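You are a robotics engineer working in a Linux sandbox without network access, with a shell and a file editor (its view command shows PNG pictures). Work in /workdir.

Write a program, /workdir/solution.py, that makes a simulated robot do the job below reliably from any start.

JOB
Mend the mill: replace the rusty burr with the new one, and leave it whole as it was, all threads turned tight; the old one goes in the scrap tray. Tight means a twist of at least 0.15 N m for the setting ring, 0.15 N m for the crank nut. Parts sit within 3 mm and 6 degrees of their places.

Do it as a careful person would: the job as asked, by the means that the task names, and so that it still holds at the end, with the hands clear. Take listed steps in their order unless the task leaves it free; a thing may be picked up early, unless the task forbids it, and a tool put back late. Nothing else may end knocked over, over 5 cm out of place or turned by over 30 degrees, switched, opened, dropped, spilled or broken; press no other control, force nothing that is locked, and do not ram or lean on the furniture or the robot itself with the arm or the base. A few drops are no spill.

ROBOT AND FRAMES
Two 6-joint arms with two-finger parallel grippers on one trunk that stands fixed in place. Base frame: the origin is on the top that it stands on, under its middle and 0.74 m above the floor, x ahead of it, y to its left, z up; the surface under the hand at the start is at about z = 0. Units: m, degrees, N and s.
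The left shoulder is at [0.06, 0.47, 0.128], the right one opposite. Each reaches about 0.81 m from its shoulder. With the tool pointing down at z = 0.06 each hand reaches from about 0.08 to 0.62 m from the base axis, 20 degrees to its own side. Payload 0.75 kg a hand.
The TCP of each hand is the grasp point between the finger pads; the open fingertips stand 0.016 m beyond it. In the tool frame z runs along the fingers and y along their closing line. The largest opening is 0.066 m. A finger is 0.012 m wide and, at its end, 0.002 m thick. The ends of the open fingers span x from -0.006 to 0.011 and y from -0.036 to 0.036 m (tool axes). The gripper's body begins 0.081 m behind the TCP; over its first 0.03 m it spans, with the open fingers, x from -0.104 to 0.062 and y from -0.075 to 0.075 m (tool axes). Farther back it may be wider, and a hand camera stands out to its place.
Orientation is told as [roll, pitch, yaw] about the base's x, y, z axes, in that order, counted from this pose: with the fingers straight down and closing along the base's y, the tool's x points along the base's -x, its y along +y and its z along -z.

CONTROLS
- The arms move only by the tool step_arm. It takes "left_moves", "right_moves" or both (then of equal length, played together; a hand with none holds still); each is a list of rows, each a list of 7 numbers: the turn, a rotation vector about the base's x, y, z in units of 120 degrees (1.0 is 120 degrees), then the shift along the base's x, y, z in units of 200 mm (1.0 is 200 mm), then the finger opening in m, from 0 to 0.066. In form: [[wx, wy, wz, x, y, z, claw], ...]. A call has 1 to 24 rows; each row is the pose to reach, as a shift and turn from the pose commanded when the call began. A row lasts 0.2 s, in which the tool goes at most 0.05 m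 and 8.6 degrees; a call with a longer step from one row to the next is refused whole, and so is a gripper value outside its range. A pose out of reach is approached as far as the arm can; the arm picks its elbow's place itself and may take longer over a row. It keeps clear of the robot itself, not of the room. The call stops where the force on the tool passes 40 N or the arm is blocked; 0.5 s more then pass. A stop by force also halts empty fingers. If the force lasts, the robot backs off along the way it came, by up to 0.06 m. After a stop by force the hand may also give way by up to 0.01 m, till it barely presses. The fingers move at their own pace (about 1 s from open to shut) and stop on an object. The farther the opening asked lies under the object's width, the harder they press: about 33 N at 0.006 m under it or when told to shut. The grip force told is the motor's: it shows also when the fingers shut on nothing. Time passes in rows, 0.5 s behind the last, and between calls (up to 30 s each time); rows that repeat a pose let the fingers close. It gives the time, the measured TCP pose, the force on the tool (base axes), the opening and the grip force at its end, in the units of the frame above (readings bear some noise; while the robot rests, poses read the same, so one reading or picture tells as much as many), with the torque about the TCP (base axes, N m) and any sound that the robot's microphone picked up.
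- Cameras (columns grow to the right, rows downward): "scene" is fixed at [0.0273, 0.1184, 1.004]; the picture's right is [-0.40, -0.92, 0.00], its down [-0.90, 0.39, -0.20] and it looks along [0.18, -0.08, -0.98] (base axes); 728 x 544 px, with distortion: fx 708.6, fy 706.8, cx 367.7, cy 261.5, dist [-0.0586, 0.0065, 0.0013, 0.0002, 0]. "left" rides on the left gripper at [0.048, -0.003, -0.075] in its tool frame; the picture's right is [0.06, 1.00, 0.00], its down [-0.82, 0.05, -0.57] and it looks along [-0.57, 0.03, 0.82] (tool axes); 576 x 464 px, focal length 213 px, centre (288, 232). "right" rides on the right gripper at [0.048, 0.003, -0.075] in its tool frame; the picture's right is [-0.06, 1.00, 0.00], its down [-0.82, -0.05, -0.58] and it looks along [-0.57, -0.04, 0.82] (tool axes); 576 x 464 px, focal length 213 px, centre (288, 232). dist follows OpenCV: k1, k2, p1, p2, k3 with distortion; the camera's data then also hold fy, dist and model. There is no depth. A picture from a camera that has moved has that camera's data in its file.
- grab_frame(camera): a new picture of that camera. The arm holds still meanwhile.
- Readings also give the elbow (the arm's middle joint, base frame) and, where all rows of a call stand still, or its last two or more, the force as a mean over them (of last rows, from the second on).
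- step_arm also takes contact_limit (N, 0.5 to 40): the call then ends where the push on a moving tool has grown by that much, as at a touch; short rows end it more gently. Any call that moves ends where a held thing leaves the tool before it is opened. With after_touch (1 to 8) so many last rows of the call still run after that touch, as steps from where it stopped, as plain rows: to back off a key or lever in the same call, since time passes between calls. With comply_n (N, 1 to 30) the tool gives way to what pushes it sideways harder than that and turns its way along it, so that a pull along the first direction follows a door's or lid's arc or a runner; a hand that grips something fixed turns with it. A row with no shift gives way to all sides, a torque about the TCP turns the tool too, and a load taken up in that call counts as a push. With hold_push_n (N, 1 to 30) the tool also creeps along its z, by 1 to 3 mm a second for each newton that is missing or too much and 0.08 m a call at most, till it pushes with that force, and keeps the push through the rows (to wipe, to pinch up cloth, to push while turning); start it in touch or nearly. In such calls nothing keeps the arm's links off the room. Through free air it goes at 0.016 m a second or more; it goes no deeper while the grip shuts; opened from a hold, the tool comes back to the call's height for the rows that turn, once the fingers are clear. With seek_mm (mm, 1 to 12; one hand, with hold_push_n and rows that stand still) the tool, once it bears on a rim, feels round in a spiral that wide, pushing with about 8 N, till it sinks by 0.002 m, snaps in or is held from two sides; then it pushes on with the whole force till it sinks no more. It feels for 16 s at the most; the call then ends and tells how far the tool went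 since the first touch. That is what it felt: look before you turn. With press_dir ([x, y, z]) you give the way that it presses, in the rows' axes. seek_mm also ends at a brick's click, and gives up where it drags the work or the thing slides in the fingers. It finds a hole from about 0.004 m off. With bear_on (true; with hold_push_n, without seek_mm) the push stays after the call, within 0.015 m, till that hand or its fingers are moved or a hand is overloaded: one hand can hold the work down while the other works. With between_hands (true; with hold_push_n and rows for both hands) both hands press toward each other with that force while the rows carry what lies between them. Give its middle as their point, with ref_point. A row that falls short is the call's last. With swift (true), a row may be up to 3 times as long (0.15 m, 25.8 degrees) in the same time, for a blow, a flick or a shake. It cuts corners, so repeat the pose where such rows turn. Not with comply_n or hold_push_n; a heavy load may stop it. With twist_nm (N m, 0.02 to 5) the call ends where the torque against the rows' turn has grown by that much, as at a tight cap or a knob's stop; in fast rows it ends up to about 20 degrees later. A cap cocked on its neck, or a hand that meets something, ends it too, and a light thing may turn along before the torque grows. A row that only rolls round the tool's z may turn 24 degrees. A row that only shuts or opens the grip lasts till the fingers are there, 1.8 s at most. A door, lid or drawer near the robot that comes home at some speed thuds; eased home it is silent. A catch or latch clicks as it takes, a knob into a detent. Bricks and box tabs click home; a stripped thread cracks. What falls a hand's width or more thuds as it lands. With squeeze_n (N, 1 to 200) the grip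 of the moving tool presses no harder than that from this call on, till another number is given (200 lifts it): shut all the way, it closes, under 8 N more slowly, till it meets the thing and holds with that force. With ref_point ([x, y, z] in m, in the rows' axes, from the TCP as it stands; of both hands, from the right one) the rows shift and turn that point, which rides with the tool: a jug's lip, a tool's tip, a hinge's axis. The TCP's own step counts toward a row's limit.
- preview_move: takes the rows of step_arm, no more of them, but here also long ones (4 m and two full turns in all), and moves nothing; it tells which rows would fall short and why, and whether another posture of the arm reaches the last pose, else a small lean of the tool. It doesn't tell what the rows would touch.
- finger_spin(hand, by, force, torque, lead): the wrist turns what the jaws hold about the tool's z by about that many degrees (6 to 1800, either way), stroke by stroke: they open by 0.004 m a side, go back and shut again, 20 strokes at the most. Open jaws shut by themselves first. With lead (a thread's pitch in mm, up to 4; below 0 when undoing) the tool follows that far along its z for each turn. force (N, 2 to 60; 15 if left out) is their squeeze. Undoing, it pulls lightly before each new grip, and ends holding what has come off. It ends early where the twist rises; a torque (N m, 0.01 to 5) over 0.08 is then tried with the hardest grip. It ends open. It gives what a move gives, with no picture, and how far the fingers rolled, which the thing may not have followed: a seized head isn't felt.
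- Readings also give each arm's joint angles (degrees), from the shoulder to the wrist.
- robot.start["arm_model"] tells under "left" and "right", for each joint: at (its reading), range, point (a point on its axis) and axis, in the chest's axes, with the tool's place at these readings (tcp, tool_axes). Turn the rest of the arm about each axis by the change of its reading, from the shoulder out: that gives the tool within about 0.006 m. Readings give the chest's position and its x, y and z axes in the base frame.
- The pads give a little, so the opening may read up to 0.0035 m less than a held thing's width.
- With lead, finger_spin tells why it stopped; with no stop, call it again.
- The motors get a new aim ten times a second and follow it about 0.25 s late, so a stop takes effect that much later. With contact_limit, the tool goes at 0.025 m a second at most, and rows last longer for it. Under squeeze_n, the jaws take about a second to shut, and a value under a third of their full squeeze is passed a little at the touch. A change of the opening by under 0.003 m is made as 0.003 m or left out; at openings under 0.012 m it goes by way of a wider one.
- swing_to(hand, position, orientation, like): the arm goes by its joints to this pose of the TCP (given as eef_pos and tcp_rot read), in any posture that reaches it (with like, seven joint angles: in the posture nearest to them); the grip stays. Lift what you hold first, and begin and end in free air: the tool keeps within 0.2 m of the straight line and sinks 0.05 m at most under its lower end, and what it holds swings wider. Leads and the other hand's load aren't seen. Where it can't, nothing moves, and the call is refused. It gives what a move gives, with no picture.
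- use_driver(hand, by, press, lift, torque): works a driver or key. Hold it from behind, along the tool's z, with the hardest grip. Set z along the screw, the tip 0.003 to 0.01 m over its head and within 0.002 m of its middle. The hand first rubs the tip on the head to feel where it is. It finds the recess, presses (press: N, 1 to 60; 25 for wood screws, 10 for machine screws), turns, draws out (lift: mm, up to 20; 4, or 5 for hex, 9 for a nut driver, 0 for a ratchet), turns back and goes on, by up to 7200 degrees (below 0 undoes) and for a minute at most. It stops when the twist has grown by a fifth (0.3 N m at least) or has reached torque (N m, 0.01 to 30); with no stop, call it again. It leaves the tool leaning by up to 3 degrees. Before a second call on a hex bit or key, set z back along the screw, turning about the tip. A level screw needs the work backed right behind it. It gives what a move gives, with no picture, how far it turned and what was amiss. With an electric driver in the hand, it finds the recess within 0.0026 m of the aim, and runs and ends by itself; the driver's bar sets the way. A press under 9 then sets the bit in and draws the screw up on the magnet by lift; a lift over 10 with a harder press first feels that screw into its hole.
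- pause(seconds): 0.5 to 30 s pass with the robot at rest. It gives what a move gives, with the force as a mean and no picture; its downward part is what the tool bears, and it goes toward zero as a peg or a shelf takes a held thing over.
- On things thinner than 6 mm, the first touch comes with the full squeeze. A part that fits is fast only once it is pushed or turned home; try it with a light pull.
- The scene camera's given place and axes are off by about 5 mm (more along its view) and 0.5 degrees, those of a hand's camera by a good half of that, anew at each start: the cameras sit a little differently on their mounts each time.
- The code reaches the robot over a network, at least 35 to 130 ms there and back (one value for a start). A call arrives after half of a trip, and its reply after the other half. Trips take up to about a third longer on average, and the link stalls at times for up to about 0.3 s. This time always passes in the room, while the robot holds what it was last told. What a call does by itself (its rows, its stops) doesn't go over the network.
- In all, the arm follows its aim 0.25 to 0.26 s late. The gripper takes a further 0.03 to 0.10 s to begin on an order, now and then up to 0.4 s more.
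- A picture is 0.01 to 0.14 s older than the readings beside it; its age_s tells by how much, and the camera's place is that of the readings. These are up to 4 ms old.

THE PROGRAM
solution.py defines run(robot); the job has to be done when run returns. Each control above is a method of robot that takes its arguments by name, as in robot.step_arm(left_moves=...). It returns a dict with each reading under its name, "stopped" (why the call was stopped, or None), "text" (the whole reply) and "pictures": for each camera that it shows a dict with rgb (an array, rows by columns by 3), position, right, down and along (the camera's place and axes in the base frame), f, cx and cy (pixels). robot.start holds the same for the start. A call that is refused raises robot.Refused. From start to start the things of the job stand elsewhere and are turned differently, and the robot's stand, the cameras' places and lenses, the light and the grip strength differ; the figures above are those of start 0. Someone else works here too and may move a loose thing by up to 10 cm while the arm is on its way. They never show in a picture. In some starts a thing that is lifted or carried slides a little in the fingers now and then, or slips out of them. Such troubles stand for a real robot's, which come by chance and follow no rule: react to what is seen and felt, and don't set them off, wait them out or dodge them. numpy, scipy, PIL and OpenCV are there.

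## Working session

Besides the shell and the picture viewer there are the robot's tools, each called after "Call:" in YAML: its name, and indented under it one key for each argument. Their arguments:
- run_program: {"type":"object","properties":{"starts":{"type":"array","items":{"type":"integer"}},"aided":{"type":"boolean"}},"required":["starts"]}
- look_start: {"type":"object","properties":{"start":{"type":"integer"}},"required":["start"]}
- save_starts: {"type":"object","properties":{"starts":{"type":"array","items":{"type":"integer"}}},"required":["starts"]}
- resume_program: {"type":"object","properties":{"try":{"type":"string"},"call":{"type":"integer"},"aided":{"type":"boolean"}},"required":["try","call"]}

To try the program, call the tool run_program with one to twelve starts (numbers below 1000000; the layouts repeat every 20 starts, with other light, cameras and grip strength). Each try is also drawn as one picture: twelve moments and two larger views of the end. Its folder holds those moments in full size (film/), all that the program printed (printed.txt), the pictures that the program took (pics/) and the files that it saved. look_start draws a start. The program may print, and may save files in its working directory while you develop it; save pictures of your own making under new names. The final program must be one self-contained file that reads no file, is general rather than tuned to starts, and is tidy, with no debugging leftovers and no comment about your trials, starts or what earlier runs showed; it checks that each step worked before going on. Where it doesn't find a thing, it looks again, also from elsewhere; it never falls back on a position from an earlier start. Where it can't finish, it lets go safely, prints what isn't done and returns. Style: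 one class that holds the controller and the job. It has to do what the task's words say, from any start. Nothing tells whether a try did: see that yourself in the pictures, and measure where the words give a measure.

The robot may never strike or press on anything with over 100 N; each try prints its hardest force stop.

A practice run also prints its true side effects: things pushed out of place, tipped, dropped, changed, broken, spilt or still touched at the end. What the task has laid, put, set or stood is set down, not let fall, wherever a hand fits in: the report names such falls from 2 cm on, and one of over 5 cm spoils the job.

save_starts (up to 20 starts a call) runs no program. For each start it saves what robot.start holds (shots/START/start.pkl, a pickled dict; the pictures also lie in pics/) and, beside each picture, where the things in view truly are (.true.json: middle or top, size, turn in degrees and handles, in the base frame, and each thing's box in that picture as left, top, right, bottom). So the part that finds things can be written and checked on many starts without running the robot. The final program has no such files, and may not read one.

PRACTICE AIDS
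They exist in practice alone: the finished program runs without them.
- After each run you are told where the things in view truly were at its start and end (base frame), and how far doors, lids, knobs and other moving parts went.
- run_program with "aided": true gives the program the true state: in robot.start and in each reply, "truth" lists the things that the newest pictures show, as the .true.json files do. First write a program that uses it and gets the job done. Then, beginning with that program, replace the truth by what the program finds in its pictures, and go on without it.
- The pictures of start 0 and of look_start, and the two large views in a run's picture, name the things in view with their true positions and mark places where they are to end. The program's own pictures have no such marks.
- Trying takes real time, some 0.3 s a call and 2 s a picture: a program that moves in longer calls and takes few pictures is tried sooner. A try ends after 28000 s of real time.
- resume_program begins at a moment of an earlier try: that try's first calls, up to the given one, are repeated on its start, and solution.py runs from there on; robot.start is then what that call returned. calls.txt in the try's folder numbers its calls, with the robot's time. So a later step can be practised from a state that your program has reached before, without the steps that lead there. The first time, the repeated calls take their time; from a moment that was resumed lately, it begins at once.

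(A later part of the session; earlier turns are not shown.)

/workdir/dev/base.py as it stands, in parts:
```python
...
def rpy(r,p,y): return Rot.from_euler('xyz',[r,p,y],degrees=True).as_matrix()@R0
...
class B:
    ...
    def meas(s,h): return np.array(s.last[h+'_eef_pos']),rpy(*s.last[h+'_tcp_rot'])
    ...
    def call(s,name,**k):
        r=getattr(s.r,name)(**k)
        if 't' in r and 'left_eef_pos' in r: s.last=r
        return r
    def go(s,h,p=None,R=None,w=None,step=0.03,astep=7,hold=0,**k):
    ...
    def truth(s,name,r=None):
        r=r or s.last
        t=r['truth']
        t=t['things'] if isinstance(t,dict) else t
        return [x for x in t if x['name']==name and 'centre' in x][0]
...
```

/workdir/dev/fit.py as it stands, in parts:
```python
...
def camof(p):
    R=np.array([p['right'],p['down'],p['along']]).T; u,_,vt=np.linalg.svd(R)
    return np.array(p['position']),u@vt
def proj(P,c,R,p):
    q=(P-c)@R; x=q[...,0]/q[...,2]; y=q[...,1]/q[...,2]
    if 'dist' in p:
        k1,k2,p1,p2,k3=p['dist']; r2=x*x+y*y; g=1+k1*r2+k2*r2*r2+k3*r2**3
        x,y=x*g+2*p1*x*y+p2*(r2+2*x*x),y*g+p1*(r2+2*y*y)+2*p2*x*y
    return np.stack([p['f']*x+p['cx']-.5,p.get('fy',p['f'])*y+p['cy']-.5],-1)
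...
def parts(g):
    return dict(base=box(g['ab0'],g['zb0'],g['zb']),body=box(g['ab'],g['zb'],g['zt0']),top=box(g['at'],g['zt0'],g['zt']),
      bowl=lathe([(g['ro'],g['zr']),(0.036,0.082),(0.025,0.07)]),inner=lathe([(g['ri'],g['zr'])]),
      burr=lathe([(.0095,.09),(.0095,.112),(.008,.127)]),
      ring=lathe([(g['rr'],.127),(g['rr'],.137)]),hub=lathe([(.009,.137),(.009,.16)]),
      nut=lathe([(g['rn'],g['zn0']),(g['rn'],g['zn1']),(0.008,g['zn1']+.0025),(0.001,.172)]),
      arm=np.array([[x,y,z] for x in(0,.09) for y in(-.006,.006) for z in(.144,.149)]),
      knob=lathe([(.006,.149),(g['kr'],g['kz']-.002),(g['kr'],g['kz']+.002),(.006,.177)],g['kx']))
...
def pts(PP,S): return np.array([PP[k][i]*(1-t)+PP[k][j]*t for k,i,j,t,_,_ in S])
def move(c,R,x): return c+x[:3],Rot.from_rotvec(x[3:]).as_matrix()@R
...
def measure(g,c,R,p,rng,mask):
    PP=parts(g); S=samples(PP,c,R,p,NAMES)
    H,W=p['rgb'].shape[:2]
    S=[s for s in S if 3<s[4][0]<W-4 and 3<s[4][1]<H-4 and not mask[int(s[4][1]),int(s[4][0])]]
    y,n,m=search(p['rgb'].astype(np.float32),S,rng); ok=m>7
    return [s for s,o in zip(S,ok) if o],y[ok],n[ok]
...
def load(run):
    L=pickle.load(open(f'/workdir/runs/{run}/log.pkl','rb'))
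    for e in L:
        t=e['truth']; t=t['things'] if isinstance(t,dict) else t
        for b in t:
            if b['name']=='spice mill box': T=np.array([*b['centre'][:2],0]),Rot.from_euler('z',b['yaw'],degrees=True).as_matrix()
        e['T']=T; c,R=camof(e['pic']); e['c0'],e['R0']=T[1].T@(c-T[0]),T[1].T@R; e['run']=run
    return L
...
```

View /workdir/v/a.png

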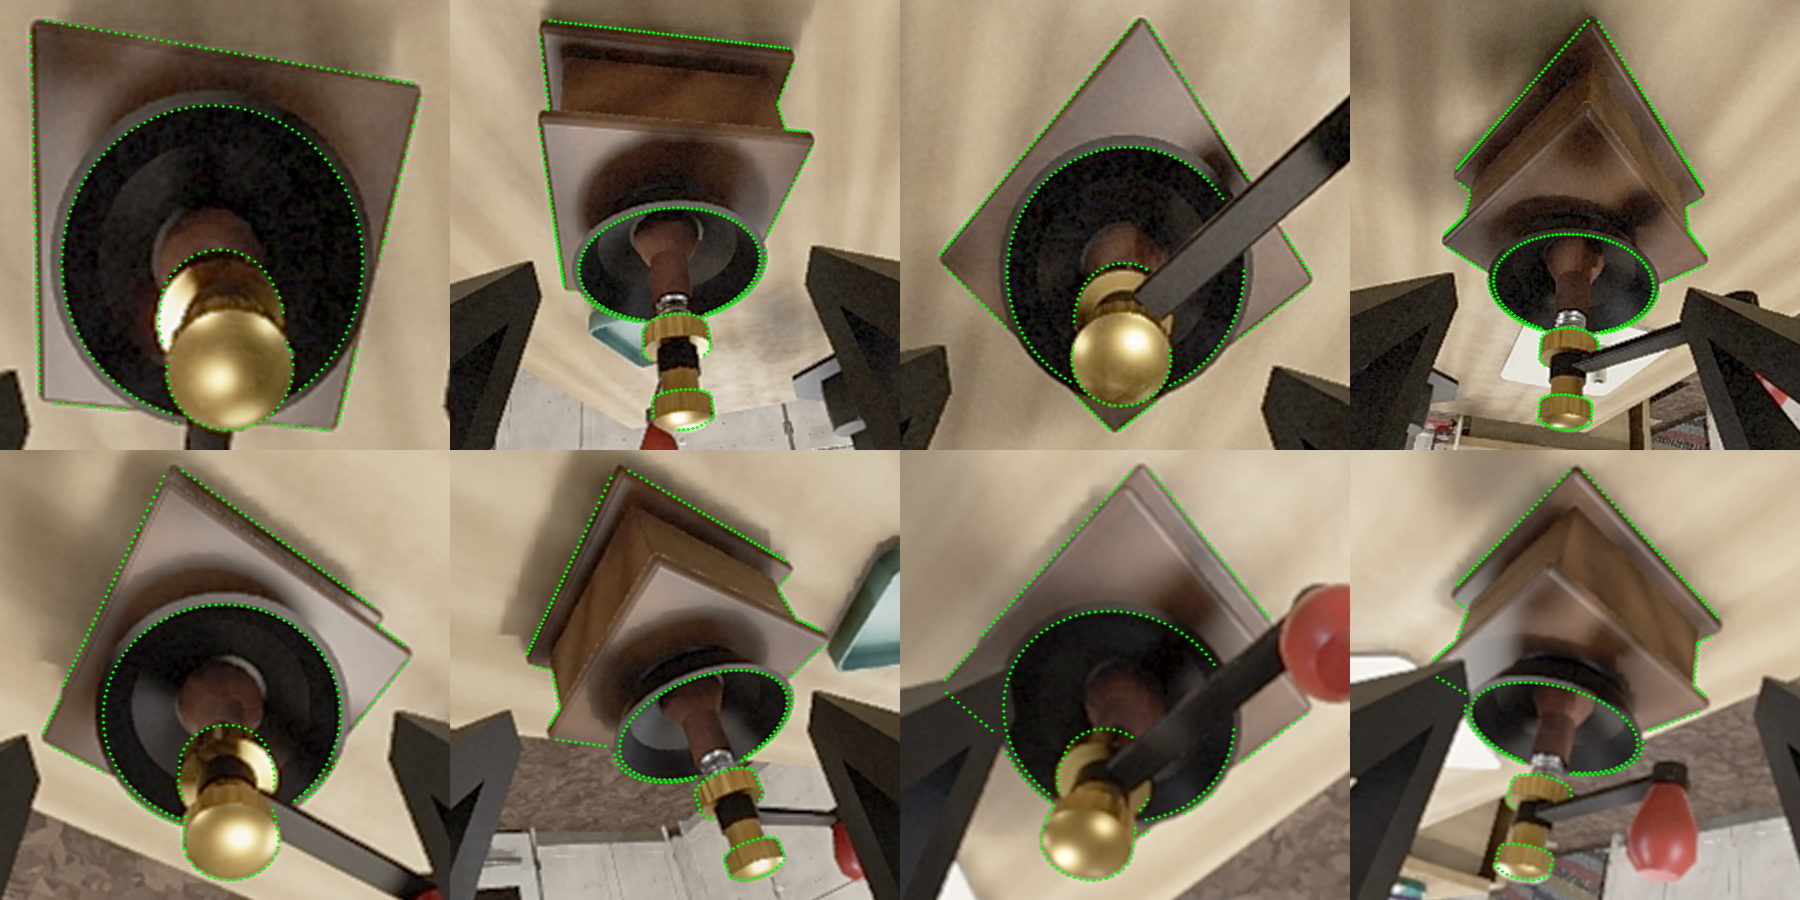

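```bash
cd /workdir; cat > dev/fit2.py <<'EOF'
from fit import *
import fit
g,L=pickle.load(open('/workdir/dev/fit.pkl','rb'))
free=['ab0','zb','ab','at','zt0','zt','ri','ro','zr','rn','zn0','zn1','rr']
for it in range(10):
    rng=2
    H=np.eye(len(free))/.003**2;gr=np.zeros(len(free)); keep=[]
    for e in L:
        S,y,n=measure(g,e['c'],e['R'],e['pic'],rng,e['mask'])
        def f(z):
            gg=dict(g)
            for k,v in zip(free,z[6:]): gg[k]+=v
            return ((proj(pts(parts(gg),S),*move(e['c'],e['R'],z[:6]),e['pic'])-y)*n).sum(1)
        N=6+len(free); r=f(np.zeros(N)); J=np.stack([(f(np.eye(N)[i]*1e-5)-r)/1e-5 for i in range(N)],1)
        w=1/(1+(r/.4)**2); HH=J.T@(J*w[:,None]); bb=J.T@(w*r); Hi=np.linalg.inv(HH[:6,:6]); K=HH[6:,:6]@Hi
        H+=HH[6:,6:]-K@HH[:6,6:]; gr+=bb[6:]-K@bb[:6]; keep.append((Hi,HH,bb)); e['res']=np.median(abs(r))
    d=-np.linalg.solve(H,gr)*1.5
    for k,v in zip(free,d): g[k]+=v
    for e,(Hi,HH,bb) in zip(L,keep): e['c'],e['R']=move(e['c'],e['R'],-Hi@(bb[:6]+HH[:6,6:]@d)); e['cov']=Hi*.3**2
print({k:round(float(g[k])*1000,2) for k in free},np.median([e['res'] for e in L]))
pickle.dump((g,L),open('/workdir/dev/fit2.pkl','wb'))
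np.set_printoptions(precision=1,suppress=True,linewidth=200,sign=' ')
for e in L:
    h=e['cam'];r=e['read'];T=e['T']
    p=np.array(r[h+'_eef_pos']);R=rpy(*r[h+'_tcp_rot']); c0,R0_=camof(e['pic']); c,Rc=T[1]@e['c']+T[0],T[1]@e['R']
    D=Rc@R0_.T; pt=c+D@(p-c0)
    sy=1 if h=='left' else -1; az=np.arctan2(p[1]-sy*.47,p[0]-.06); Z=Rot.from_euler('z',az).as_matrix()
    print(e['run'][-1],h[0],'dp',Z.T@(pt-p)*1000,'dR',Z.T@Rot.from_matrix(D).as_rotvec(degrees=True),'q',np.array(r[h+'_joint angles'])[[0,1,3,4,5,6]],'sd',np.degrees(np.sqrt(np.diag(e['cov'])[3:])).round(2).tolist(),round(e['res'],2))
EOF
cd dev; python3 fit2.py
```

```text
{'ab0': 60.9, 'zb': 6.72, 'ab': 50.55, 'at': 57.91, 'zt0': 59.87, 'zt': 64.87, 'ri': 44.72, 'ro': 47.77, 'zr': 95.06, 'rn': 12.7, 'zn0': 160.97, 'zn1': 169.56, 'rr': 15.28} 0.11157672594325291
0 r dp [-3.1 -6.   7.4] dR [ 2.4  0.3  2.3] q [  72.1   34.3   32.2    1.   113.8    0.3] sd [0.05, 0.04, 0.06] 0.11
0 r dp [-2.3 -4.8  6.1] dR [ 2.6  0.4  1.9] q [ 72.1  30.7  49.6   0.9 101.4  -0.1] sd [0.03, 0.04, 0.04] 0.12
0 r dp [-1.2 -3.2  6.3] dR [ 2.6  0.6  1.8] q [ 71.9  30.7  48.    1.  102.9 -44.9] sd [0.04, 0.04, 0.04] 0.1
0 r dp [-2.7 -1.4  6.5] dR [ 2.7  0.6  1.9] q [ 72.2  30.9  47.5   0.5 103.6 -89.5] sd [0.03, 0.03, 0.04] 0.1
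0 r dp [-2.3 -4.7  6.1] dR [ 2.6  0.3  1.8] q [ 71.9  30.5  49.9   1.1 101.2  -0.7] sd [0.03, 0.04, 0.04] 0.12
0 r dp [-3.6 -5.7  6.2] dR [ 2.5  0.5  1.9] q [  72.    29.9   50.9    0.6  100.2   44.8] sd [0.03, 0.04, 0.04] 0.09
0 r dp [-5.9 -5.2  6.2] dR [ 2.3  0.5  1.8] q [ 72.3  29.9  50.6  -0.2 100.5  89.7] sd [0.03, 0.03, 0.04] 0.09
0 r dp [-2.2 -4.9  6.1] dR [ 2.6  0.5  1.9] q [  72.2   29.8   50.     0.8  101.1    0.1] sd [0.03, 0.03, 0.04] 0.14
0 r dp [-3.7 -4.8  6. ] dR [ 2.7  0.5  1.6] q [71.9 15.7 71.6  0.8 94.2 -0.3] sd [0.04, 0.05, 0.06] 0.11
0 r dp [-4.1 -4.8  5.8] dR [ 2.1  0.4  1.3] q [71.7  1.9 92.   1.1 67.4 -1. ] sd [0.03, 0.04, 0.05] 0.11
0 r dp [-4.6 -6.1  3.9] dR [ 1.7  0.2  0.8] q [ 71.7  -5.9 112.9   1.9  44.2  -2.1] sd [0.03, 0.04, 0.05] 0.11
0 r dp [-4.7 -7.3  1.6] dR [ 1.5 -0.1  0.5] q [ 71.8  -7.9 127.6   2.5  26.3  -2.7] sd [0.04, 0.04, 0.06] 0.17
0 r dp [-5.1 -5.9  5. ] dR [ 1.8  0.2  1.1] q [ 71.9  -8.6 106.3   1.9  52.5  -1.6] sd [0.04, 0.04, 0.05] 0.1
0 r dp [-3.2 -3.7  8.3] dR [ 2.5 -0.3  1.9] q [ 71.6  21.1  63.7  15.7  95.5   1.2] sd [0.08, 0.04, 0.06] 0.08
0 r dp [-2.  -6.4  4. ] dR [ 2.7  1.2  1.5] q [ 72.1  21.4  62.6 -13.8  96.1  -1.7] sd [0.05, 0.04, 0.05] 0.09
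0 r dp [-1.4 -6.8  5.9] dR [ 2.7  0.8  2.2] q [ 72.1  47.7  15.2  -7.4 125.4  -4.1] sd [0.05, 0.04, 0.05] 0.11
0 r dp [-3.3 -6.6  6.8] dR [ 2.5  0.7  2. ] q [ 72.1  20.3  50.7  -6.1 103.7  -1.4] sd [0.06, 0.04, 0.06] 0.12
0 r dp [-2.6 -5.2  4.9] dR [ 2.4  0.8  1.4] q [72.  16.7 72.8 -5.9 85.4  0.7] sd [0.03, 0.03, 0.05] 0.14
0 l dp [-1.  -2.3  9.5] dR [-1.7 -1.1 -1.1] q [  71.9   33.7   33.6    0.9  113.1    0.3] sd [0.05, 0.05, 0.05] 0.06
0 l dp [-0.2 -2.8  8.5] dR [-1.8 -1.  -0.8] q [  71.9   29.9   51.3    0.9  100.3    0. ] sd [0.03, 0.04, 0.04] 0.06
0 l dp [ 0.3 -1.7  8.3] dR [-1.5 -1.  -0.8] q [  72.1   29.8   51.2    0.5  100.2   44.8] sd [0.03, 0.03, 0.04] 0.1
0 l dp [-0.2 -0.7  8.4] dR [-1.5 -0.9 -0.8] q [ 72.3  29.8  51.   -0.3 100.4  89.8] sd [0.04, 0.04, 0.04] 0.11
0 l dp [-0.3 -2.7  8.3] dR [-1.7 -1.  -0.8] q [  72.2   29.7   50.7    0.6  100.3    0. ] sd [0.04, 0.04, 0.04] 0.07
0 l dp [-1.4 -2.6  8.7] dR [-1.9 -0.9 -0.9] q [ 71.9  30.2  48.9   1.  102.1 -45.1] sd [0.03, 0.03, 0.04] 0.08
0 l dp [-1.9 -2.6  8.4] dR [-1.9 -0.6 -0.9] q [ 72.   30.8  48.    0.6 103.1 -89.8] sd [0.03, 0.03, 0.04] 0.07
0 l dp [-0.1 -2.5  8.4] dR [-1.8 -1.  -0.8] q [ 72.   30.7  49.9   0.7 101.   -0.2] sd [0.03, 0.04, 0.04] 0.07
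0 l dp [-1.  -3.4  7.9] dR [-1.8 -0.9 -0.6] q [72.  16.2 71.1  0.7 94.  -0.2] sd [0.04, 0.04, 0.07] 0.1
0 l dp [-3.  -3.2  8.9] dR [-1.2 -0.9 -0.4] q [72.   2.2 92.   0.9 67.  -0.5] sd [0.04, 0.03, 0.04] 0.08
0 l dp [-4.4 -3.   8.1] dR [-1.  -0.7  0.1] q [ 71.8  -5.7 113.5   1.5  43.2  -1.6] sd [0.03, 0.03, 0.04] 0.19
0 l dp [-5.2 -1.8  6.4] dR [-0.7 -1.   0.2] q [ 71.7  -7.3 127.2   2.8  26.2  -3.2] sd [0.04, 0.04, 0.05] 0.15
0 l dp [-4.6 -3.1  9.3] dR [-1.  -0.8 -0.2] q [ 71.8  -8.5 106.4   1.6  52.6  -1.5] sd [0.04, 0.04, 0.05] 0.13
0 l dp [-2.1 -2.8  6.6] dR [-1.9 -0.4 -0.8] q [ 72.1  20.5  64.8 -13.9  94.7  -1.6] sd [0.08, 0.06, 0.05] 0.05
0 l dp [ 0.2 -2.7  9.9] dR [-1.7 -1.5 -0.5] q [ 72.1  21.4  63.3  15.4  95.4   1.3] sd [0.05, 0.08, 0.05] 0.06
0 l dp [ 0.8 -2.   9.2] dR [-1.8 -1.3 -1.1] q [  72.    47.3   16.4    9.5  124.3    4.7] sd [0.05, 0.04, 0.04] 0.06
0 l dp [-1.9 -2.4 10.5] dR [-1.5 -1.3 -1. ] q [  71.8   20.6   50.6    8.   103.4    0.8] sd [0.05, 0.04, 0.06] 0.1
0 l dp [-0.6 -2.7  8.6] dR [-1.6 -1.2 -0.5] q [71.8 16.6 73.2  7.8 85.  -1.4] sd [0.03, 0.03, 0.05] 0.1
4 r dp [-5.2  6.3  4.4] dR [ 1.6 -1.3 -1.1] q [  59.3   43.5   14.7    0.6  122.4   24.7] sd [0.05, 0.05, 0.08] 0.13
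4 r dp [-4.9  7.3  2.2] dR [ 1.7 -1.  -1.7] q [  59.3   34.4   43.     0.6  104.6   24.5] sd [0.03, 0.04, 0.07] 0.14
4 r dp [-6.   3.3  2. ] dR [ 1.6 -0.8 -1.6] q [ 59.3  34.2  43.3   0.9 104.2 -20.5] sd [0.04, 0.03, 0.05] 0.17
4 r dp [-4.7 -0.9  2.4] dR [ 1.5 -0.7 -1.5] q [ 59.3  34.2  41.7   0.6 106.  -65.6] sd [0.04, 0.03, 0.04] 0.11
4 r dp [-4.9  7.   2.2] dR [ 1.8 -1.1 -1.7] q [  59.1   33.5   44.8    0.5  103.1   24.1] sd [0.03, 0.04, 0.07] 0.12
4 r dp [-1.   8.5  2. ] dR [ 1.7 -1.1 -1.7] q [ 59.4  33.5  44.7  -0.1 103.1  69.1] sd [0.03, 0.04, 0.05] 0.13
4 r dp [ 2.7  7.4  1.8] dR [ 1.3 -1.3 -1.6] q [ 59.7  33.5  43.9  -0.7 103.9 114.4] sd [0.03, 0.03, 0.04] 0.1
4 r dp [-5.4  6.9  2.3] dR [ 1.8 -1.1 -1.6] q [  59.4   33.4   44.7    0.4  103.5   24.3] sd [0.04, 0.04, 0.07] 0.16
4 r dp [-6.9  7.6  2.5] dR [ 1.7 -1.  -1.9] q [ 59.3  18.2  67.9   0.5  95.5  24.2] sd [0.05, 0.05, 0.1] 0.12
4 r dp [-6.8  6.6  2.4] dR [ 2.5 -0.9 -1.9] q [ 59.3   3.8  89.4   0.4  68.1  24.2] sd [0.04, 0.04, 0.06] 0.12
4 r dp [-7.4  5.6  0.9] dR [ 2.8 -0.9 -2.2] q [ 59.7  -4.  110.6  -0.2  44.4  24.8] sd [0.04, 0.05, 0.06] 0.19
4 r dp [-7.7  4.6 -1.2] dR [ 2.5 -1.1 -2.4] q [ 59.9  -6.3 125.4  -0.1  26.8  24.4] sd [0.05, 0.05, 0.08] 0.16
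4 r dp [-8.   6.   2.3] dR [ 2.8 -1.  -1.8] q [ 59.7  -6.9 103.7  -0.2  53.7  24.9] sd [0.05, 0.05, 0.06] 0.14
4 r dp [-4.9  8.8  5. ] dR [ 1.7 -0.5 -2. ] q [ 59.   23.7  59.3  15.7  96.9  25.9] sd [0.06, 0.06, 0.11] 0.16
4 r dp [-6.3  5.6  0.4] dR [ 1.8 -1.3 -1.6] q [ 59.5  24.2  58.2 -14.3  98.   22.6] sd [0.04, 0.05, 0.05] 0.09
4 r dp [-5.7  5.3  1.8] dR [ 1.5 -1.6 -1.2] q [ 59.5  45.   19.9  -9.4 121.4  20.1] sd [0.04, 0.05, 0.06] 0.12
4 r dp [-7.1  6.1  3.5] dR [ 2.  -1.2 -1.3] q [ 59.4  19.9  51.4  -8.1 101.6  23.1] sd [0.04, 0.05, 0.07] 0.12
4 r dp [-6.5  6.4  0.8] dR [ 2.1 -1.1 -1.8] q [59.4 16.1 73.8 -8.1 83.2 25.7] sd [0.04, 0.04, 0.05] 0.13
4 l dp [-4.8  2.1  8.9] dR [ 0.1 -0.5  2.7] q [  57.6   43.    15.7    1.   121.6    8.1] sd [0.05, 0.06, 0.08] 0.12
4 l dp [-4.4  1.9  7.2] dR [ 0.1 -0.4  2.8] q [  57.7   34.1   43.7    0.9  103.8    7.8] sd [0.04, 0.05, 0.07] 0.1
4 l dp [-4.5 -0.4  7.2] dR [ 0.3 -0.   2.9] q [  57.8   33.6   44.4    0.3  103.1   52.6] sd [0.03, 0.04, 0.05] 0.11
4 l dp [-3.1 -2.2  7.5] dR [ 0.2  0.4  2.9] q [ 58.1  33.5  44.1  -0.5 103.5  97.4] sd [0.02, 0.02, 0.04] 0.15
4 l dp [-4.2  1.8  7.3] dR [ 0.1 -0.4  2.8] q [  57.8   33.5   43.6    0.8  104.     7.7] sd [0.04, 0.05, 0.08] 0.11
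4 l dp [-2.9  3.5  7.5] dR [-0.3 -0.5  2.9] q [ 57.7  33.6  42.5   1.2 105.2 -37.1] sd [0.04, 0.05, 0.06] 0.11
4 l dp [-0.4  3.5  7.8] dR [-0.7 -0.3  2.9] q [ 57.7  34.8  40.5   0.8 106.6 -82.3] sd [0.05, 0.05, 0.05] 0.08
4 l dp [-4.1  2.3  7.1] dR [ 0.1 -0.4  2.8] q [  57.7   34.3   43.5    1.   103.8    7.1] sd [0.03, 0.05, 0.07] 0.1
4 l dp [-7.1  1.   7.4] dR [-0.1 -0.5  3. ] q [ 57.7  18.5  67.3   1.   95.4   7.4] sd [0.06, 0.07, 0.14] 0.14
4 l dp [-8.9  1.6  5.9] dR [-0.8 -0.3  2.9] q [ 57.2   4.5  88.7   1.6  68.2   6.3] sd [0.05, 0.07, 0.07] 0.16
4 l dp [-12.1   1.7   3.7] dR [-1.2 -0.5  3. ] q [ 56.9  -3.5 110.3   3.2  44.2   4.7] sd [0.05, 0.07, 0.07] 0.15
4 l dp [-9.8  6.3 -2.4] dR [-1.9 -1.6  3.5] q [ 56.4  -5.7 125.2   6.   26.4   1.4] sd [0.06, 0.08, 0.12] 0.36
4 l dp [-11.7   1.3   4.9] dR [-1.1 -0.4  2.9] q [ 56.5  -6.8 104.2   3.   53.1   4.8] sd [0.05, 0.07, 0.08] 0.16
4 l dp [-5.4  1.2  7.9] dR [-0.  -0.8  2.7] q [ 57.8  23.6  59.3 -14.3  96.8   5.5] sd [0.09, 0.1, 0.07] 0.05
4 l dp [-5.3  1.8  7. ] dR [-0.   0.1  3. ] q [ 57.7  24.3  58.4  15.5  97.9   9.5] sd [0.06, 0.07, 0.11] 0.19
4 l dp [-3.3  2.5  7.9] dR [ 0.3 -0.1  2.7] q [  57.7   47.1   16.2   10.9  123.4   12.9] sd [0.05, 0.05, 0.09] 0.11
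4 l dp [-5.4  1.4  8.6] dR [-0.4  0.1  2.9] q [  57.5   20.4   51.     9.6  101.9    8.7] sd [0.07, 0.08, 0.11] 0.16
4 l dp [-7.   1.2  6.4] dR [-0.3 -0.1  3.1] q [ 57.5  16.4  73.5   9.4  83.7   5.6] sd [0.05, 0.05, 0.09] 0.11
```

```bash
cd /workdir; cat > dev/kin.py <<'EOF'
from fit import *
np.set_printoptions(precision=2,suppress=True,linewidth=200,sign=' ')
J=[0,1,3,4,5,6]
class Kin:
    def __init__(s,start,h):
        m=start['arm_model'][h]; ch=np.array(start['chest position'])
        s.at=np.radians(m['at'])[J]; s.pt=np.array(m['point'])[J]+ch; s.ax=np.array(m['axis'])[J]; s.ax/=np.linalg.norm(s.ax,axis=1)[:,None]
        s.p=np.array(m['tcp'])+ch; u,_,vt=np.linalg.svd(np.array(m['tool_axes']).T); s.R=u@vt
    def fk(s,q):
        R=np.eye(3);t=np.zeros(3);P=[];Ax=[]
        for i in range(6):
            P.append(R@s.pt[i]+t);Ax.append(R@s.ax[i])
            Q=cv2.Rodrigues(s.ax[i]*(q[i]-s.at[i]))[0]; t=t+R@(s.pt[i]-Q@s.pt[i]); R=R@Q
        return R@s.p+t,R@s.R,np.array(P),np.array(Ax)
    def jac(s,q):
        p,R,P,Ax=s.fk(q); return np.vstack([np.cross(Ax,p-P).T,Ax.T])
    def ik(s,p,R,q):
        for _ in range(20):
            a,b,_,_=s.fk(q); e=np.r_[p-a,Rot.from_matrix(R@b.T).as_rotvec()]
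            q=q+np.linalg.solve(s.jac(q),e)
            if np.abs(e).max()<1e-7: break
        return q
    def grav(s,q):
        p,R,P,Ax=s.fk(q); com=[(P[1]+P[2])/2,(P[2]+P[4])/2,(P[4]+p)/2]; m=[.8,.75,.9]; first=[1,2,4]
        return np.array([sum(mm*np.cross(c-P[i],[0,0,-9.81])@Ax[i] for c,mm,f in zip(com,m,first) if f>=i) for i in range(6)])
if __name__=='__main__':
  for s in (0,4,7,13):
    st=pickle.load(open(f'/workdir/shots/{s}/start.pkl','rb')); print(s,st['chest position'],st['arm_model']['right']['point'][1],st['arm_model']['left']['point'][1],st['right_eef_pos'],st['left_eef_pos'],st['pictures']['right']['f'],st['pictures']['left']['f'])
  g,L=pickle.load(open('/workdir/dev/fit2.pkl','rb'))
  for s in (0,4):
    st=pickle.load(open(f'/workdir/shots/{s}/start.pkl','rb'))
    for h in('right','left'):
        K=Kin(st,h); E=[e for e in L if e['cam']==h and e['run'].endswith(str(s)) and e['res']<.3]
        for e in E:
            r=e['read']; e['q']=np.radians(r[h+'_joint angles'])[J]; e['tau']=K.grav(e['q'])
        print('fk err',np.abs([K.fk(e['q'])[0]-e['read'][h+'_eef_pos'] for e in E]).max(0)*1000)
        def res(x,pr=True):
            out=[]
            for e in E:
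                dq=x[:6]+np.r_[0,x[6],x[7],0,x[8],0]*e['tau']
                p0,Ra=K.fk(e['q'])[:2];p1,Rb=K.fk(e['q']+dq)[:2]; D=Rb@Ra.T
                c0,Rc=camof(e['pic']); c=p1+D@(c0-p0); Rc=D@Rc
                c=c+Rb@x[9:12]; Rc=Rc@Rot.from_rotvec(x[12:15]).as_matrix()
                T=e['T']; Rm=Rot.from_euler('z',x[17]).as_matrix()@T[1]; tm=T[0]+[x[15],x[16],0]
                cm=(e['c']-[0,0,.132])*(1+x[18])+[0,0,.132]
                dR=Rot.from_matrix(Rm@e['R']@Rc.T).as_rotvec(); dc=Rm@cm+tm-c
                dc=dc+np.cross(dR,tm+[0,0,.15]-c)
                out.append(np.r_[dc/.0003,dR/.002])
            out=np.array(out)
            return np.r_[out.ravel(),x[:6]/.03,x[6:9]/.01,x[9:12]/.003,x[12:15]/.005,x[15:17]/.0003,x[17]/.005,x[18]/.03] if pr else out
        o=least_squares(res,np.zeros(19),x_scale=.003); x=o.x
        print(s,h,'dq',np.degrees(x[:6]),'comp',np.degrees(x[6:9]),'mount',x[9:12]*1000,np.degrees(x[12:15]),'mill',x[15:17]*1000,np.degrees(x[17]).round(2),'scale',x[18].round(4))
        r=res(x,False); print('   rms mm',r[:,:3].std(0)*.3,'deg',np.degrees(r[:,3:].std(0)*.002), 'tau',E[1]['tau'])
        if s==0 and h=='right': print(np.c_[r[:,:3]*.3,np.degrees(r[:,3:]*.002)])
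EOF
cd dev; python3 kin.py
```

```text
0 [0.0, -0.0, 0.128] [0.06, -0.47, 0.0] [0.06, 0.47, 0.0] [0.2813, -0.0654, 0.2668] [0.3185, 0.1528, 0.2673] 212.8 212.8
4 [-0.0002, 0.0001, 0.1278] [0.06, -0.47, 0.0] [0.06, 0.47, 0.0] [0.2797, -0.0712, 0.2669] [0.3178, 0.1531, 0.2677] 212.8 212.8
7 [-0.0002, -0.0, 0.1279] [0.06, -0.47, 0.0] [0.06, 0.47, 0.0] [0.3151, -0.1589, 0.2675] [0.3252, 0.1377, 0.2674] 212.8 212.8
13 [-0.0001, 0.0001, 0.128] [0.06, -0.47, 0.0] [0.06, 0.47, 0.0] [0.334, -0.1146, 0.2669] [0.3133, 0.163, 0.2676] 212.8 212.8
fk err [ 0.47  0.27  0.53]
0 right dq [-1.23 -0.62 -0.17  2.27  0.94 -1.82] comp [ 0.03  0.08 -0.08] mount [-2.75 -2.39  1.01] [-0.16  0.27  0.16] mill [-0.12 -0.01] -0.82 scale -0.0249
   rms mm [ 0.45  0.23  0.23] deg [ 0.17  0.08  0.1 ] tau [ 0.    7.78  3.67 -0.01 -0.03  0.  ]
[[ 0.34 -0.48 -0.11  0.13 -0.01 -0.09]
 [-0.07 -0.11  0.1   0.03 -0.04  0.01]
 [ 0.19  0.26 -0.    0.07 -0.01 -0.11]
 [-0.11 -0.04  0.12  0.41  0.15 -0.01]
 [-0.18 -0.07  0.09  0.04 -0.02 -0.01]
 [ 0.03  0.22  0.19 -0.17  0.17  0.04]
 [-0.05 -0.17  0.18 -0.11  0.24  0.02]
 [ 0.06 -0.12  0.03 -0.11  0.02  0.01]
 [ 0.33 -0.04 -0.15 -0.08  0.07  0.07]
 [-0.13  0.08  0.2  -0.02  0.08  0.02]
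 [-0.49  0.03 -0.04  0.1   0.11  0.07]
 [-1.41  0.13 -0.11  0.49  0.14  0.31]
 [ 0.06 -0.17 -0.19  0.08  0.12  0.02]
 [ 0.15  0.06  0.54 -0.08  0.02  0.1 ]
 [ 0.42  0.44 -0.53  0.01  0.19 -0.02]
 [ 0.01 -0.11 -0.12  0.01  0.08 -0.16]
 [ 0.9  -0.32 -0.35  0.08  0.16 -0.12]
 [ 0.08  0.41 -0.05 -0.11  0.09 -0.01]]
fk err [ 0.53  0.4   0.64]
0 left dq [-0.42 -1.02  0.95  1.57 -0.43 -1.46] comp [ 0.04 -0.14  0.52] mount [-1.31 -0.5  -2.07] [-0.21 -0.2  -0.09] mill [ 0.19 -0.39] -0.51 scale -0.0151
   rms mm [ 0.32  0.14  0.24] deg [ 0.1   0.06  0.05] tau [ 0.    7.73  3.69 -0.01 -0.02  0.  ]
fk err [ 0.57  0.38  0.68]
4 right dq [-0.26 -1.16  0.19  1.6  -0.91  1.86] comp [ 0.07  0.1   0.43] mount [ 4.16  1.17  3.61] [ 0.02  0.17  0.17] mill [ 0.43  0.75] -0.18 scale -0.0238
   rms mm [ 0.31  0.24  0.3 ] deg [ 0.12  0.1   0.06] tau [ 0.    8.03  3.63 -0.01 -0.03  0.  ]
fk err [ 0.64  0.48  0.81]
4 left dq [-0.22 -0.42  0.6   0.38 -0.43  2.28] comp [ 0.03  0.02  0.24] mount [ 1.96  1.26 -4.76] [-0.51  0.25  0.08] mill [ 0.14 -0.17] -0.36 scale -0.0229
   rms mm [ 0.2   0.34  0.2 ] deg [ 0.08  0.07  0.06] tau [ 0.    8.02  3.64 -0.01 -0.02  0.  ]
```

```bash
cd /workdir; python3 - <<'EOF'
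s=open('dev/kin.py').read()
k=s[s.index('J=[0,1'):s.index("if __name__")]
open('dev/base.py','a').write('import cv2\nnp.set_printoptions(precision=2,suppress=True,linewidth=200,sign=" ")\n'+k)
EOF
cat > dev/e3.py <<'EOF'
def run(robot):
    b=B(robot); h='right'; K=Kin(robot.start,h)
    for hh in('left','right'): b.cmd[hh]=(b.cmd[hh][0],rpy(0,0,0))
    m=np.array(b.truth('spice mill box')['centre']); m[2]=0
    b.go('left',[0.25,0.33,0.28])
    az=np.degrees(np.arctan2(m[1]+0.47,m[0]-0.06))
    b.go(h,m+[0,0,0.21],rpy(0,-3,az))
    def qm(): return K.ik(*b.meas(h),np.radians(b.last[h+'_joint angles'])[J])
    q0=K.ik(*b.cmd[h],qm())
    for a in [0,.25,.5,.75,1,1.25,1.5,1.25,1,.75,.5,.25,0,-.25,-.5,-.75,-1,-1.25,-1.5,-1.5,-1,-.5,0,.5,1,0,0]:
        d=np.radians(a)*np.array([.5,.7,-.7,1,1,1])
        p,R=K.fk(q0+d)[:2]; b.go(h,p,R)
        print(a,np.degrees(qm()-q0),'lag',np.degrees(qm()-q0-d),b.last[h+'_contact_force'],b.last[h+'_torque'],b.last['t'])
    b.call('pause',seconds=5); print(np.degrees(qm()-q0)); print(b.last['text'][-300:])
    print(robot.preview_move(right_moves=[[0,0,0,0,1,0,.066]]))
    r=b.go(h,m+[0.05,0.1,0.3]); print(r['text'][-900:], r['stopped'])
EOF
cat dev/base.py dev/e3.py > solution.py
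```

```text
(no output)
```

Call:
run_program:
  starts: [0,1]
  aided: true

```text
start 0: the program ran to its end; ended at 34 s after 32 calls; force stops 0; side effects: none; picture: runs/004_start0/film.png
truly, at the start (base frame, m): spice mill box middle [0.21, 0.0, 0.08], turned 63.0 degrees; new burr middle [0.321, -0.212, 0.029], turned 34.0 degrees; mill crank middle [0.23, 0.037, 0.157], turned 63.0 degrees; setting ring middle [0.21, 0.0, 0.132], turned 63.0 degrees; crank nut middle [0.21, 0.0, 0.161], turned 63.0 degrees; rusty burr middle [0.21, 0.0, 0.091], turned 63.0 degrees; scrap tray top [0.291, 0.189, 0.004], turned 97.0 degrees; scrap tray middle [0.291, 0.189, 0.012], turned 97.0 degrees; mill parts board middle [0.308, -0.257, 0.009], turned 90.0 degrees
truly, at the end (base frame, m): spice mill box middle [0.21, 0.0, 0.08], turned 63.0 degrees; new burr middle [0.321, -0.212, 0.029], turned 34.0 degrees; mill crank middle [0.23, 0.037, 0.157], turned 63.0 degrees; setting ring middle [0.21, 0.0, 0.132], turned 63.0 degrees; crank nut middle [0.21, 0.0, 0.161], turned 63.0 degrees; rusty burr middle [0.21, 0.0, 0.091], turned 63.0 degrees; scrap tray top [0.291, 0.189, 0.004], turned 97.0 degrees; scrap tray middle [0.291, 0.189, 0.012], turned 97.0 degrees; mill parts board middle [0.308, -0.257, 0.009], turned 90.0 degrees
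8]
chest axes: [[1.0, 0.0, 0.0], [0.0, 1.0, 0.0], [0.0, 0.0, 1.0]]
{'stopped': None, 'text': 'right hand would fall short: row 1 (row 1: the arm is stretched; short by 0.148 m and 0.0 degrees; no clear posture reaches the last pose from here)', 'right hand would fall short': 'row 1 (row 1: the arm is stretched; short by 0.148 m and 0.0 degrees; no clear posture reaches the last pose from here)', 'truth': [{'name': 'spice mill box', 'centre': [0.21, 0.0, 0.08], 'size': [0.12, 0.12, 0.16], 'yaw': 63.0, 'tilt': 0, 'foot_top_z': [0.0, 0.16]}, {'name': 'new burr', 'centre': [0.321, -0.212, 0.029], 'size': [0.035, 0.035, 0.042], 'yaw': 34.0, 'tilt': 0, 'foot_top_z': [0.008, 0.05]}, {'name': 'mill crank', 'centre': [0.23, 0.037, 0.157], 'size': [0.104, 0.024, 0.04], 'yaw': 63.0, 'tilt': 0, 'foot_top_z': [0.137, 0.177]}, {'name': 'setting ring', 'centre': [0.21, 0.0, 0.132], 'size': [0.03, 0.03, 0.01], 'yaw': 63.0, 'tilt': 0, 'foot_top_z': [0.127, 0.137]}, {'name': 'crank nut', 'centre': [0.21, 0.0, 0.161], 'size': [0.024, 0.024, 0.023], 'yaw': 63.0, 'tilt': 0, 'foot_top_z': [0.149, 0.172]}, {'name': 'rusty burr', 'centre': [0.21, 0.0, 0.091], 'size': [0.035, 0.035, 0.042], 'yaw': 63.0, 'tilt': 0, 'foot_top_z': [0.07, 0.112]}, {'name': 'scrap tray', 'top': [0.291, 0.189, 0.004], 'size': [0.104, 0.084], 'yaw': 97.0}, {'name': 'scrap tray', 'centre': [0.291, 0.189, 0.012], 'size': [0.11, 0.09, 0.024], 'yaw': 97.0, 'tilt': 0, 'foot_top_z': [0.0, 0.024]}, {'name': 'mill parts board', 'centre': [0.308, -0.257, 0.009], 'size': [0.22, 0.18, 0.017], 'yaw': 90.0, 'tilt': 0, 'foot_top_z': [0.0, 0.017]}], 'pictures': {}}
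t: 33.6
left_eef_pos: [0.2495, 0.3295, 0.2819]
left_tcp_rot: [0.4, 0.5, -0.1]
left_contact_force: [1.0, -1.3, 0.4]
left_torque: [-0.02, 0.02, 0.0]
left_width: 0.066
left_grip_force: 0.0
left_joint angles: [36.6, -22.0, 0.0, 101.9, 0.0, 100.8, 36.5]
left_elbow: [0.0139, 0.504, 0.4282]
right_eef_pos: [0.2252, 0.0303, 0.2401]
right_tcp_rot: [0.4, -2.4, 72.4]
right_contact_force: [-1.1, -4.4, -1.9]
right_torque: [0.1, -0.02, -0.03]
right_width: 0.066
right_grip_force: 0.1
right_joint angles: [71.6, 44.9, 0.0, 17.0, 0.5, 115.7, -0.7]
right_elbow: [0.1399, -0.229, 0.299]
right hand out of reach, approached as far as the arm can: row 2 (row 2: the arm is stretched; short by 0.013 m and 0.0 degrees)
right joints allow a turn about the tool's z of: [170.0, -170.0]
chest position: [0.0, -0.0, 0.128]
chest axes: [[1.0, 0.0, 0.0], [0.0, 1.0, 0.0], [0.0, 0.0, 1.0]] None

start 1: the program ran to its end; ended at 35 s after 32 calls; force stops 0; side effects: none; picture: runs/004_start1/film.png
truly, at the start (base frame, m): spice mill box middle [0.265, -0.03, 0.08], turned 73.0 degrees; new burr middle [0.318, -0.282, 0.029], turned 8.0 degrees; mill crank middle [0.278, 0.011, 0.157], turned 73.0 degrees; setting ring middle [0.265, -0.03, 0.132], turned 73.0 degrees; crank nut middle [0.265, -0.03, 0.161], turned 73.0 degrees; rusty burr middle [0.265, -0.03, 0.091], turned 73.0 degrees; scrap tray top [0.288, 0.174, 0.004], turned 70.0 degrees; scrap tray middle [0.288, 0.174, 0.012], turned 70.0 degrees; mill parts board middle [0.32, -0.264, 0.009], turned 123.0 degrees
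truly, at the end (base frame, m): spice mill box middle [0.265, -0.03, 0.08], turned 73.0 degrees; new burr middle [0.318, -0.282, 0.029], turned 8.0 degrees; mill crank middle [0.278, 0.011, 0.157], turned 73.0 degrees; setting ring middle [0.265, -0.03, 0.132], turned 73.0 degrees; crank nut middle [0.265, -0.03, 0.161], turned 73.0 degrees; rusty burr middle [0.265, -0.03, 0.091], turned 73.0 degrees; scrap tray top [0.288, 0.174, 0.004], turned 70.0 degrees; scrap tray middle [0.288, 0.174, 0.012], turned 70.0 degrees; mill parts board middle [0.32, -0.264, 0.009], turned 123.0 degrees
[1.0, 0.0, 0.0], [0.0, 1.0, 0.0], [0.0, 0.0, 1.0]]
{'stopped': None, 'text': 'right hand would fall short: row 1 (row 1: the arm is stretched; short by 0.137 m and 0.0 degrees; no clear posture reaches the last pose from here)', 'right hand would fall short': 'row 1 (row 1: the arm is stretched; short by 0.137 m and 0.0 degrees; no clear posture reaches the last pose from here)', 'truth': [{'name': 'spice mill box', 'centre': [0.265, -0.03, 0.08], 'size': [0.12, 0.12, 0.16], 'yaw': 73.0, 'tilt': 0, 'foot_top_z': [0.0, 0.16]}, {'name': 'new burr', 'centre': [0.318, -0.282, 0.029], 'size': [0.035, 0.035, 0.042], 'yaw': 8.0, 'tilt': 0, 'foot_top_z': [0.008, 0.05]}, {'name': 'mill crank', 'centre': [0.278, 0.011, 0.157], 'size': [0.104, 0.024, 0.04], 'yaw': 73.0, 'tilt': 0, 'foot_top_z': [0.137, 0.177]}, {'name': 'setting ring', 'centre': [0.265, -0.03, 0.132], 'size': [0.03, 0.03, 0.01], 'yaw': 73.0, 'tilt': 0, 'foot_top_z': [0.127, 0.137]}, {'name': 'crank nut', 'centre': [0.265, -0.03, 0.161], 'size': [0.024, 0.024, 0.023], 'yaw': 73.0, 'tilt': 0, 'foot_top_z': [0.149, 0.172]}, {'name': 'rusty burr', 'centre': [0.265, -0.03, 0.091], 'size': [0.035, 0.035, 0.042], 'yaw': 73.0, 'tilt': 0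, 'foot_top_z': [0.07, 0.112]}, {'name': 'scrap tray', 'top': [0.288, 0.174, 0.004], 'size': [0.104, 0.084], 'yaw': 70.0}, {'name': 'scrap tray', 'centre': [0.288, 0.174, 0.012], 'size': [0.11, 0.09, 0.024], 'yaw': 70.0, 'tilt': 0, 'foot_top_z': [0.0, 0.024]}, {'name': 'mill parts board', 'centre': [0.32, -0.264, 0.009], 'size': [0.22, 0.18, 0.017], 'yaw': 123.0, 'tilt': 0, 'foot_top_z': [0.0, 0.017]}], 'pictures': {}}
t: 35.1
left_eef_pos: [0.2499, 0.3296, 0.2841]
left_tcp_rot: [0.4, 0.6, -0.2]
left_contact_force: [1.9, -0.7, 0.1]
left_torque: [0.0, -0.02, -0.01]
left_width: 0.0659
left_grip_force: 0.0
left_joint angles: [36.4, -21.8, 0.0, 101.2, 0.1, 101.4, 36.1]
left_elbow: [0.0149, 0.503, 0.4289]
right_eef_pos: [0.2809, 0.0061, 0.2427]
right_tcp_rot: [0.2, -2.1, 65.2]
right_contact_force: [-1.7, -4.5, -0.7]
right_torque: [0.08, -0.02, 0.02]
right_width: 0.0659
right_grip_force: 0.1
right_joint angles: [65.0, 44.7, 0.0, 16.9, 0.2, 116.3, -0.1]
right_elbow: [0.1669, -0.24, 0.3001]
right hand out of reach, approached as far as the arm can: row 2 (row 2: the arm is stretched; short by 0.006 m and 0.0 degrees)
right joints allow a turn about the tool's z of: [170.0, -170.0]
chest position: [0.0, -0.0, 0.1278]
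chest axes: [[1.0, 0.0, 0.0], [0.0, 1.0, 0.0], [0.0, 0.0, 1.0]] None
```

```bash
cd /workdir; head -28 runs/004_start0/printed.txt; head -28 runs/004_start1/printed.txt | cut -c1-100 | sed -n '1~3p'; cat >> dev/base.py <<'EOF'
def tail():
    print('.'*1500)
EOF
```

```text
0 [ 0.02  0.14 -1.27  0.1   1.63  0.03] lag [ 0.02  0.14 -1.27  0.1   1.63  0.03] [0.2, -0.3, 1.6] [-0.15, -0.02, -0.04] 5.6
0.25 [ 0.06  0.4  -1.39  0.3   1.69  0.09] lag [-0.07  0.23 -1.21  0.05  1.44 -0.16] [-0.1, -2.0, 0.6] [-0.06, -0.02, -0.03] 6.4
0.5 [ 0.04  0.36 -1.25  0.6   1.58  0.1 ] lag [-0.21  0.01 -0.9   0.1   1.08 -0.4 ] [-0.1, -1.1, 0.6] [0.0, -0.06, -0.01] 7.2
0.75 [ 0.12  0.85 -1.42  0.9   2.17  0.32] lag [-0.25  0.32 -0.89  0.15  1.42 -0.43] [-1.8, -7.7, -3.3] [0.13, -0.11, 0.01] 8.0
1 [ 0.32  0.96 -1.59  0.9   2.32  0.53] lag [-0.18  0.26 -0.89 -0.1   1.32 -0.47] [-2.2, -4.7, -1.5] [0.08, -0.05, 0.01] 8.8
1.25 [ 0.42  1.32 -1.86  1.2   2.63  0.86] lag [-0.21  0.44 -0.99 -0.05  1.38 -0.39] [-2.1, -5.8, -1.8] [0.04, -0.08, 0.01] 9.6
1.5 [ 0.58  1.29 -1.85  1.4   2.64  1.15] lag [-0.17  0.24 -0.8  -0.1   1.14 -0.35] [0.4, 1.0, 1.2] [-0.08, 0.01, 0.04] 10.4
1.25 [ 0.59  1.28 -1.84  1.4   2.63  1.16] lag [-0.04  0.4  -0.96  0.15  1.38 -0.09] [-1.2, -6.0, -1.8] [0.09, -0.1, -0.01] 11.2
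1 [ 0.51  1.3  -1.87  1.3   2.55  0.96] lag [ 0.01  0.6  -1.17  0.3   1.55 -0.04] [1.6, 2.9, 2.0] [-0.1, 0.08, 0.0] 12.1
0.75 [ 0.3   1.29 -1.78  1.3   2.47  0.85] lag [-0.07  0.77 -1.26  0.55  1.72  0.1 ] [-0.6, 0.8, 1.6] [-0.07, 0.1, -0.01] 12.9
0.5 [ 0.28  1.31 -1.89  0.8   2.58  0.38] lag [ 0.03  0.96 -1.54  0.3   2.08 -0.12] [-0.3, -0.7, -0.7] [-0.07, 0.07, -0.02] 13.7
0.25 [ 0.13  1.32 -1.89  0.7   2.17  0.21] lag [ 0.    1.15 -1.72  0.45  1.92 -0.04] [1.3, 3.3, 0.7] [-0.1, 0.11, 0.01] 14.5
0 [-0.04  1.24 -1.71  0.71  1.97 -0.06] lag [-0.04  1.24 -1.71  0.71  1.97 -0.06] [1.0, 4.7, 3.0] [-0.11, 0.09, -0.01] 15.3
-0.25 [-0.01  1.24 -1.01  0.11  1.37 -0.2 ] lag [ 0.11  1.42 -1.19  0.36  1.62  0.05] [2.4, 7.4, 1.7] [-0.08, 0.08, 0.03] 16.1
-0.5 [-0.21  1.28 -0.71  0.01  0.82 -0.41] lag [ 0.04  1.63 -1.06  0.51  1.32  0.09] [3.5, 8.5, 2.4] [-0.1, 0.09, 0.0] 16.9
-0.75 [-0.3   0.83 -0.03 -0.08  0.51 -0.61] lag [ 0.07  1.35 -0.56  0.67  1.26  0.14] [2.6, 7.9, 1.8] [-0.1, 0.08, 0.0] 17.7
-1 [-0.42  0.74  0.05 -0.77  0.39 -1.28] lag [ 0.08  1.44 -0.65  0.23  1.39 -0.28] [2.4, 6.9, 1.0] [-0.14, 0.1, -0.01] 18.5
-1.25 [-0.69  0.67  0.16 -0.75  0.36 -1.65] lag [-0.07  1.54 -0.72  0.5   1.61 -0.4 ] [0.0, 0.1, -1.5] [0.05, 0.01, -0.01] 19.3
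-1.5 [-0.73  0.55  0.2  -0.94 -0.27 -1.59] lag [ 0.02  1.6  -0.85  0.56  1.23 -0.09] [3.9, 7.9, 2.5] [-0.08, 0.03, 0.01] 20.1
-1.5 [-0.73  0.41  0.35 -0.93 -0.39 -1.69] lag [ 0.02  1.46 -0.7   0.57  1.11 -0.19] [2.7, 8.9, 1.6] [-0.06, 0.09, -0.02] 20.9
-1 [-0.64  0.44  0.29 -0.85  0.05 -1.5 ] lag [-0.14  1.14 -0.41  0.15  1.05 -0.5 ] [0.6, 0.0, -2.2] [0.09, -0.11, -0.01] 21.7
-0.5 [-0.35  0.43  0.12 -0.68  0.54 -0.71] lag [-0.1   0.78 -0.23 -0.18  1.04 -0.21] [-0.3, -2.6, -3.3] [0.11, -0.06, 0.01] 22.6
0 [-0.29  0.41 -1.01  0.12  1.39 -0.47] lag [-0.29  0.41 -1.01  0.12  1.39 -0.47] [-2.2, -7.7, -2.6] [0.1, -0.11, 0.01] 23.4
0.5 [ 0.08  0.68 -1.22  0.41  1.84 -0.08] lag [-0.17  0.33 -0.87 -0.09  1.34 -0.58] [-2.1, -7.0, -2.6] [0.07, -0.05, -0.01] 24.2
1 [ 0.25  0.74 -1.2   1.09  2.04  0.87] lag [-0.25  0.04 -0.5   0.09  1.04 -0.13] [-1.9, -7.2, -2.0] [0.12, -0.09, -0.01] 25.0
0 [-0.07  0.79 -1.3   0.61  1.51 -0.11] lag [-0.07  0.79 -1.3   0.61  1.51 -0.11] [1.2, 3.4, 1.4] [-0.14, 0.1, 0.01] 25.8
0 [-0.09  0.71 -1.15  0.61  1.34 -0.13] lag [-0.09  0.71 -1.15  0.61  1.34 -0.13] [1.4, 2.7, 2.0] [-0.14, 0.11, -0.02] 26.6
[-0.1   0.62 -0.9   0.61  1.18 -0.14]
0 [-0.05  0.14 -0.89  0.31  1.35 -0.31] lag [-0.05  0.14 -0.89  0.31  1.35 -0.31] [2.3, 1.4, 2.3] [-
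0.75 [ 0.13  0.72 -1.12  0.8   1.9   0.22] lag [-0.25  0.19 -0.6   0.05  1.15 -0.53] [-2.7, -5.7, -2
1.5 [ 0.62  1.12 -1.52  1.59  2.47  1.  ] lag [-0.13  0.07 -0.47  0.09  0.97 -0.5 ] [-0.7, -0.7, 0.3
0.75 [ 0.46  1.13 -1.54  1.2   2.4   0.6 ] lag [ 0.09  0.61 -1.02  0.45  1.65 -0.15] [-0.9, -2.6, -0
0 [ 0.04  1.22 -0.94  0.51  1.12 -0.2 ] lag [ 0.04  1.22 -0.94  0.51  1.12 -0.2 ] [3.0, 6.4, 1.4] [-
-0.75 [-0.24  1.15 -0.74 -0.28  0.99 -0.75] lag [ 0.13  1.67 -1.27  0.47  1.74  0.  ] [1.7, 4.1, 1.2
-1.5 [-0.73  0.7  -0.12 -0.84 -0.01 -1.56] lag [ 0.02  1.75 -1.17  0.66  1.49 -0.06] [4.2, 7.3, 2.1]
-0.5 [-0.43  0.58 -0.85 -0.38  1.07 -0.64] lag [-0.18  0.93 -1.2   0.12  1.57 -0.14] [-1.3, -4.1, -2
1 [ 0.31  0.88 -1.37  1.    2.28  0.43] lag [-0.19  0.18 -0.67 -0.    1.28 -0.57] [-1.7, -5.8, -2.4]
[ 0.05  0.94 -1.33  0.2   1.49 -0.02]
```

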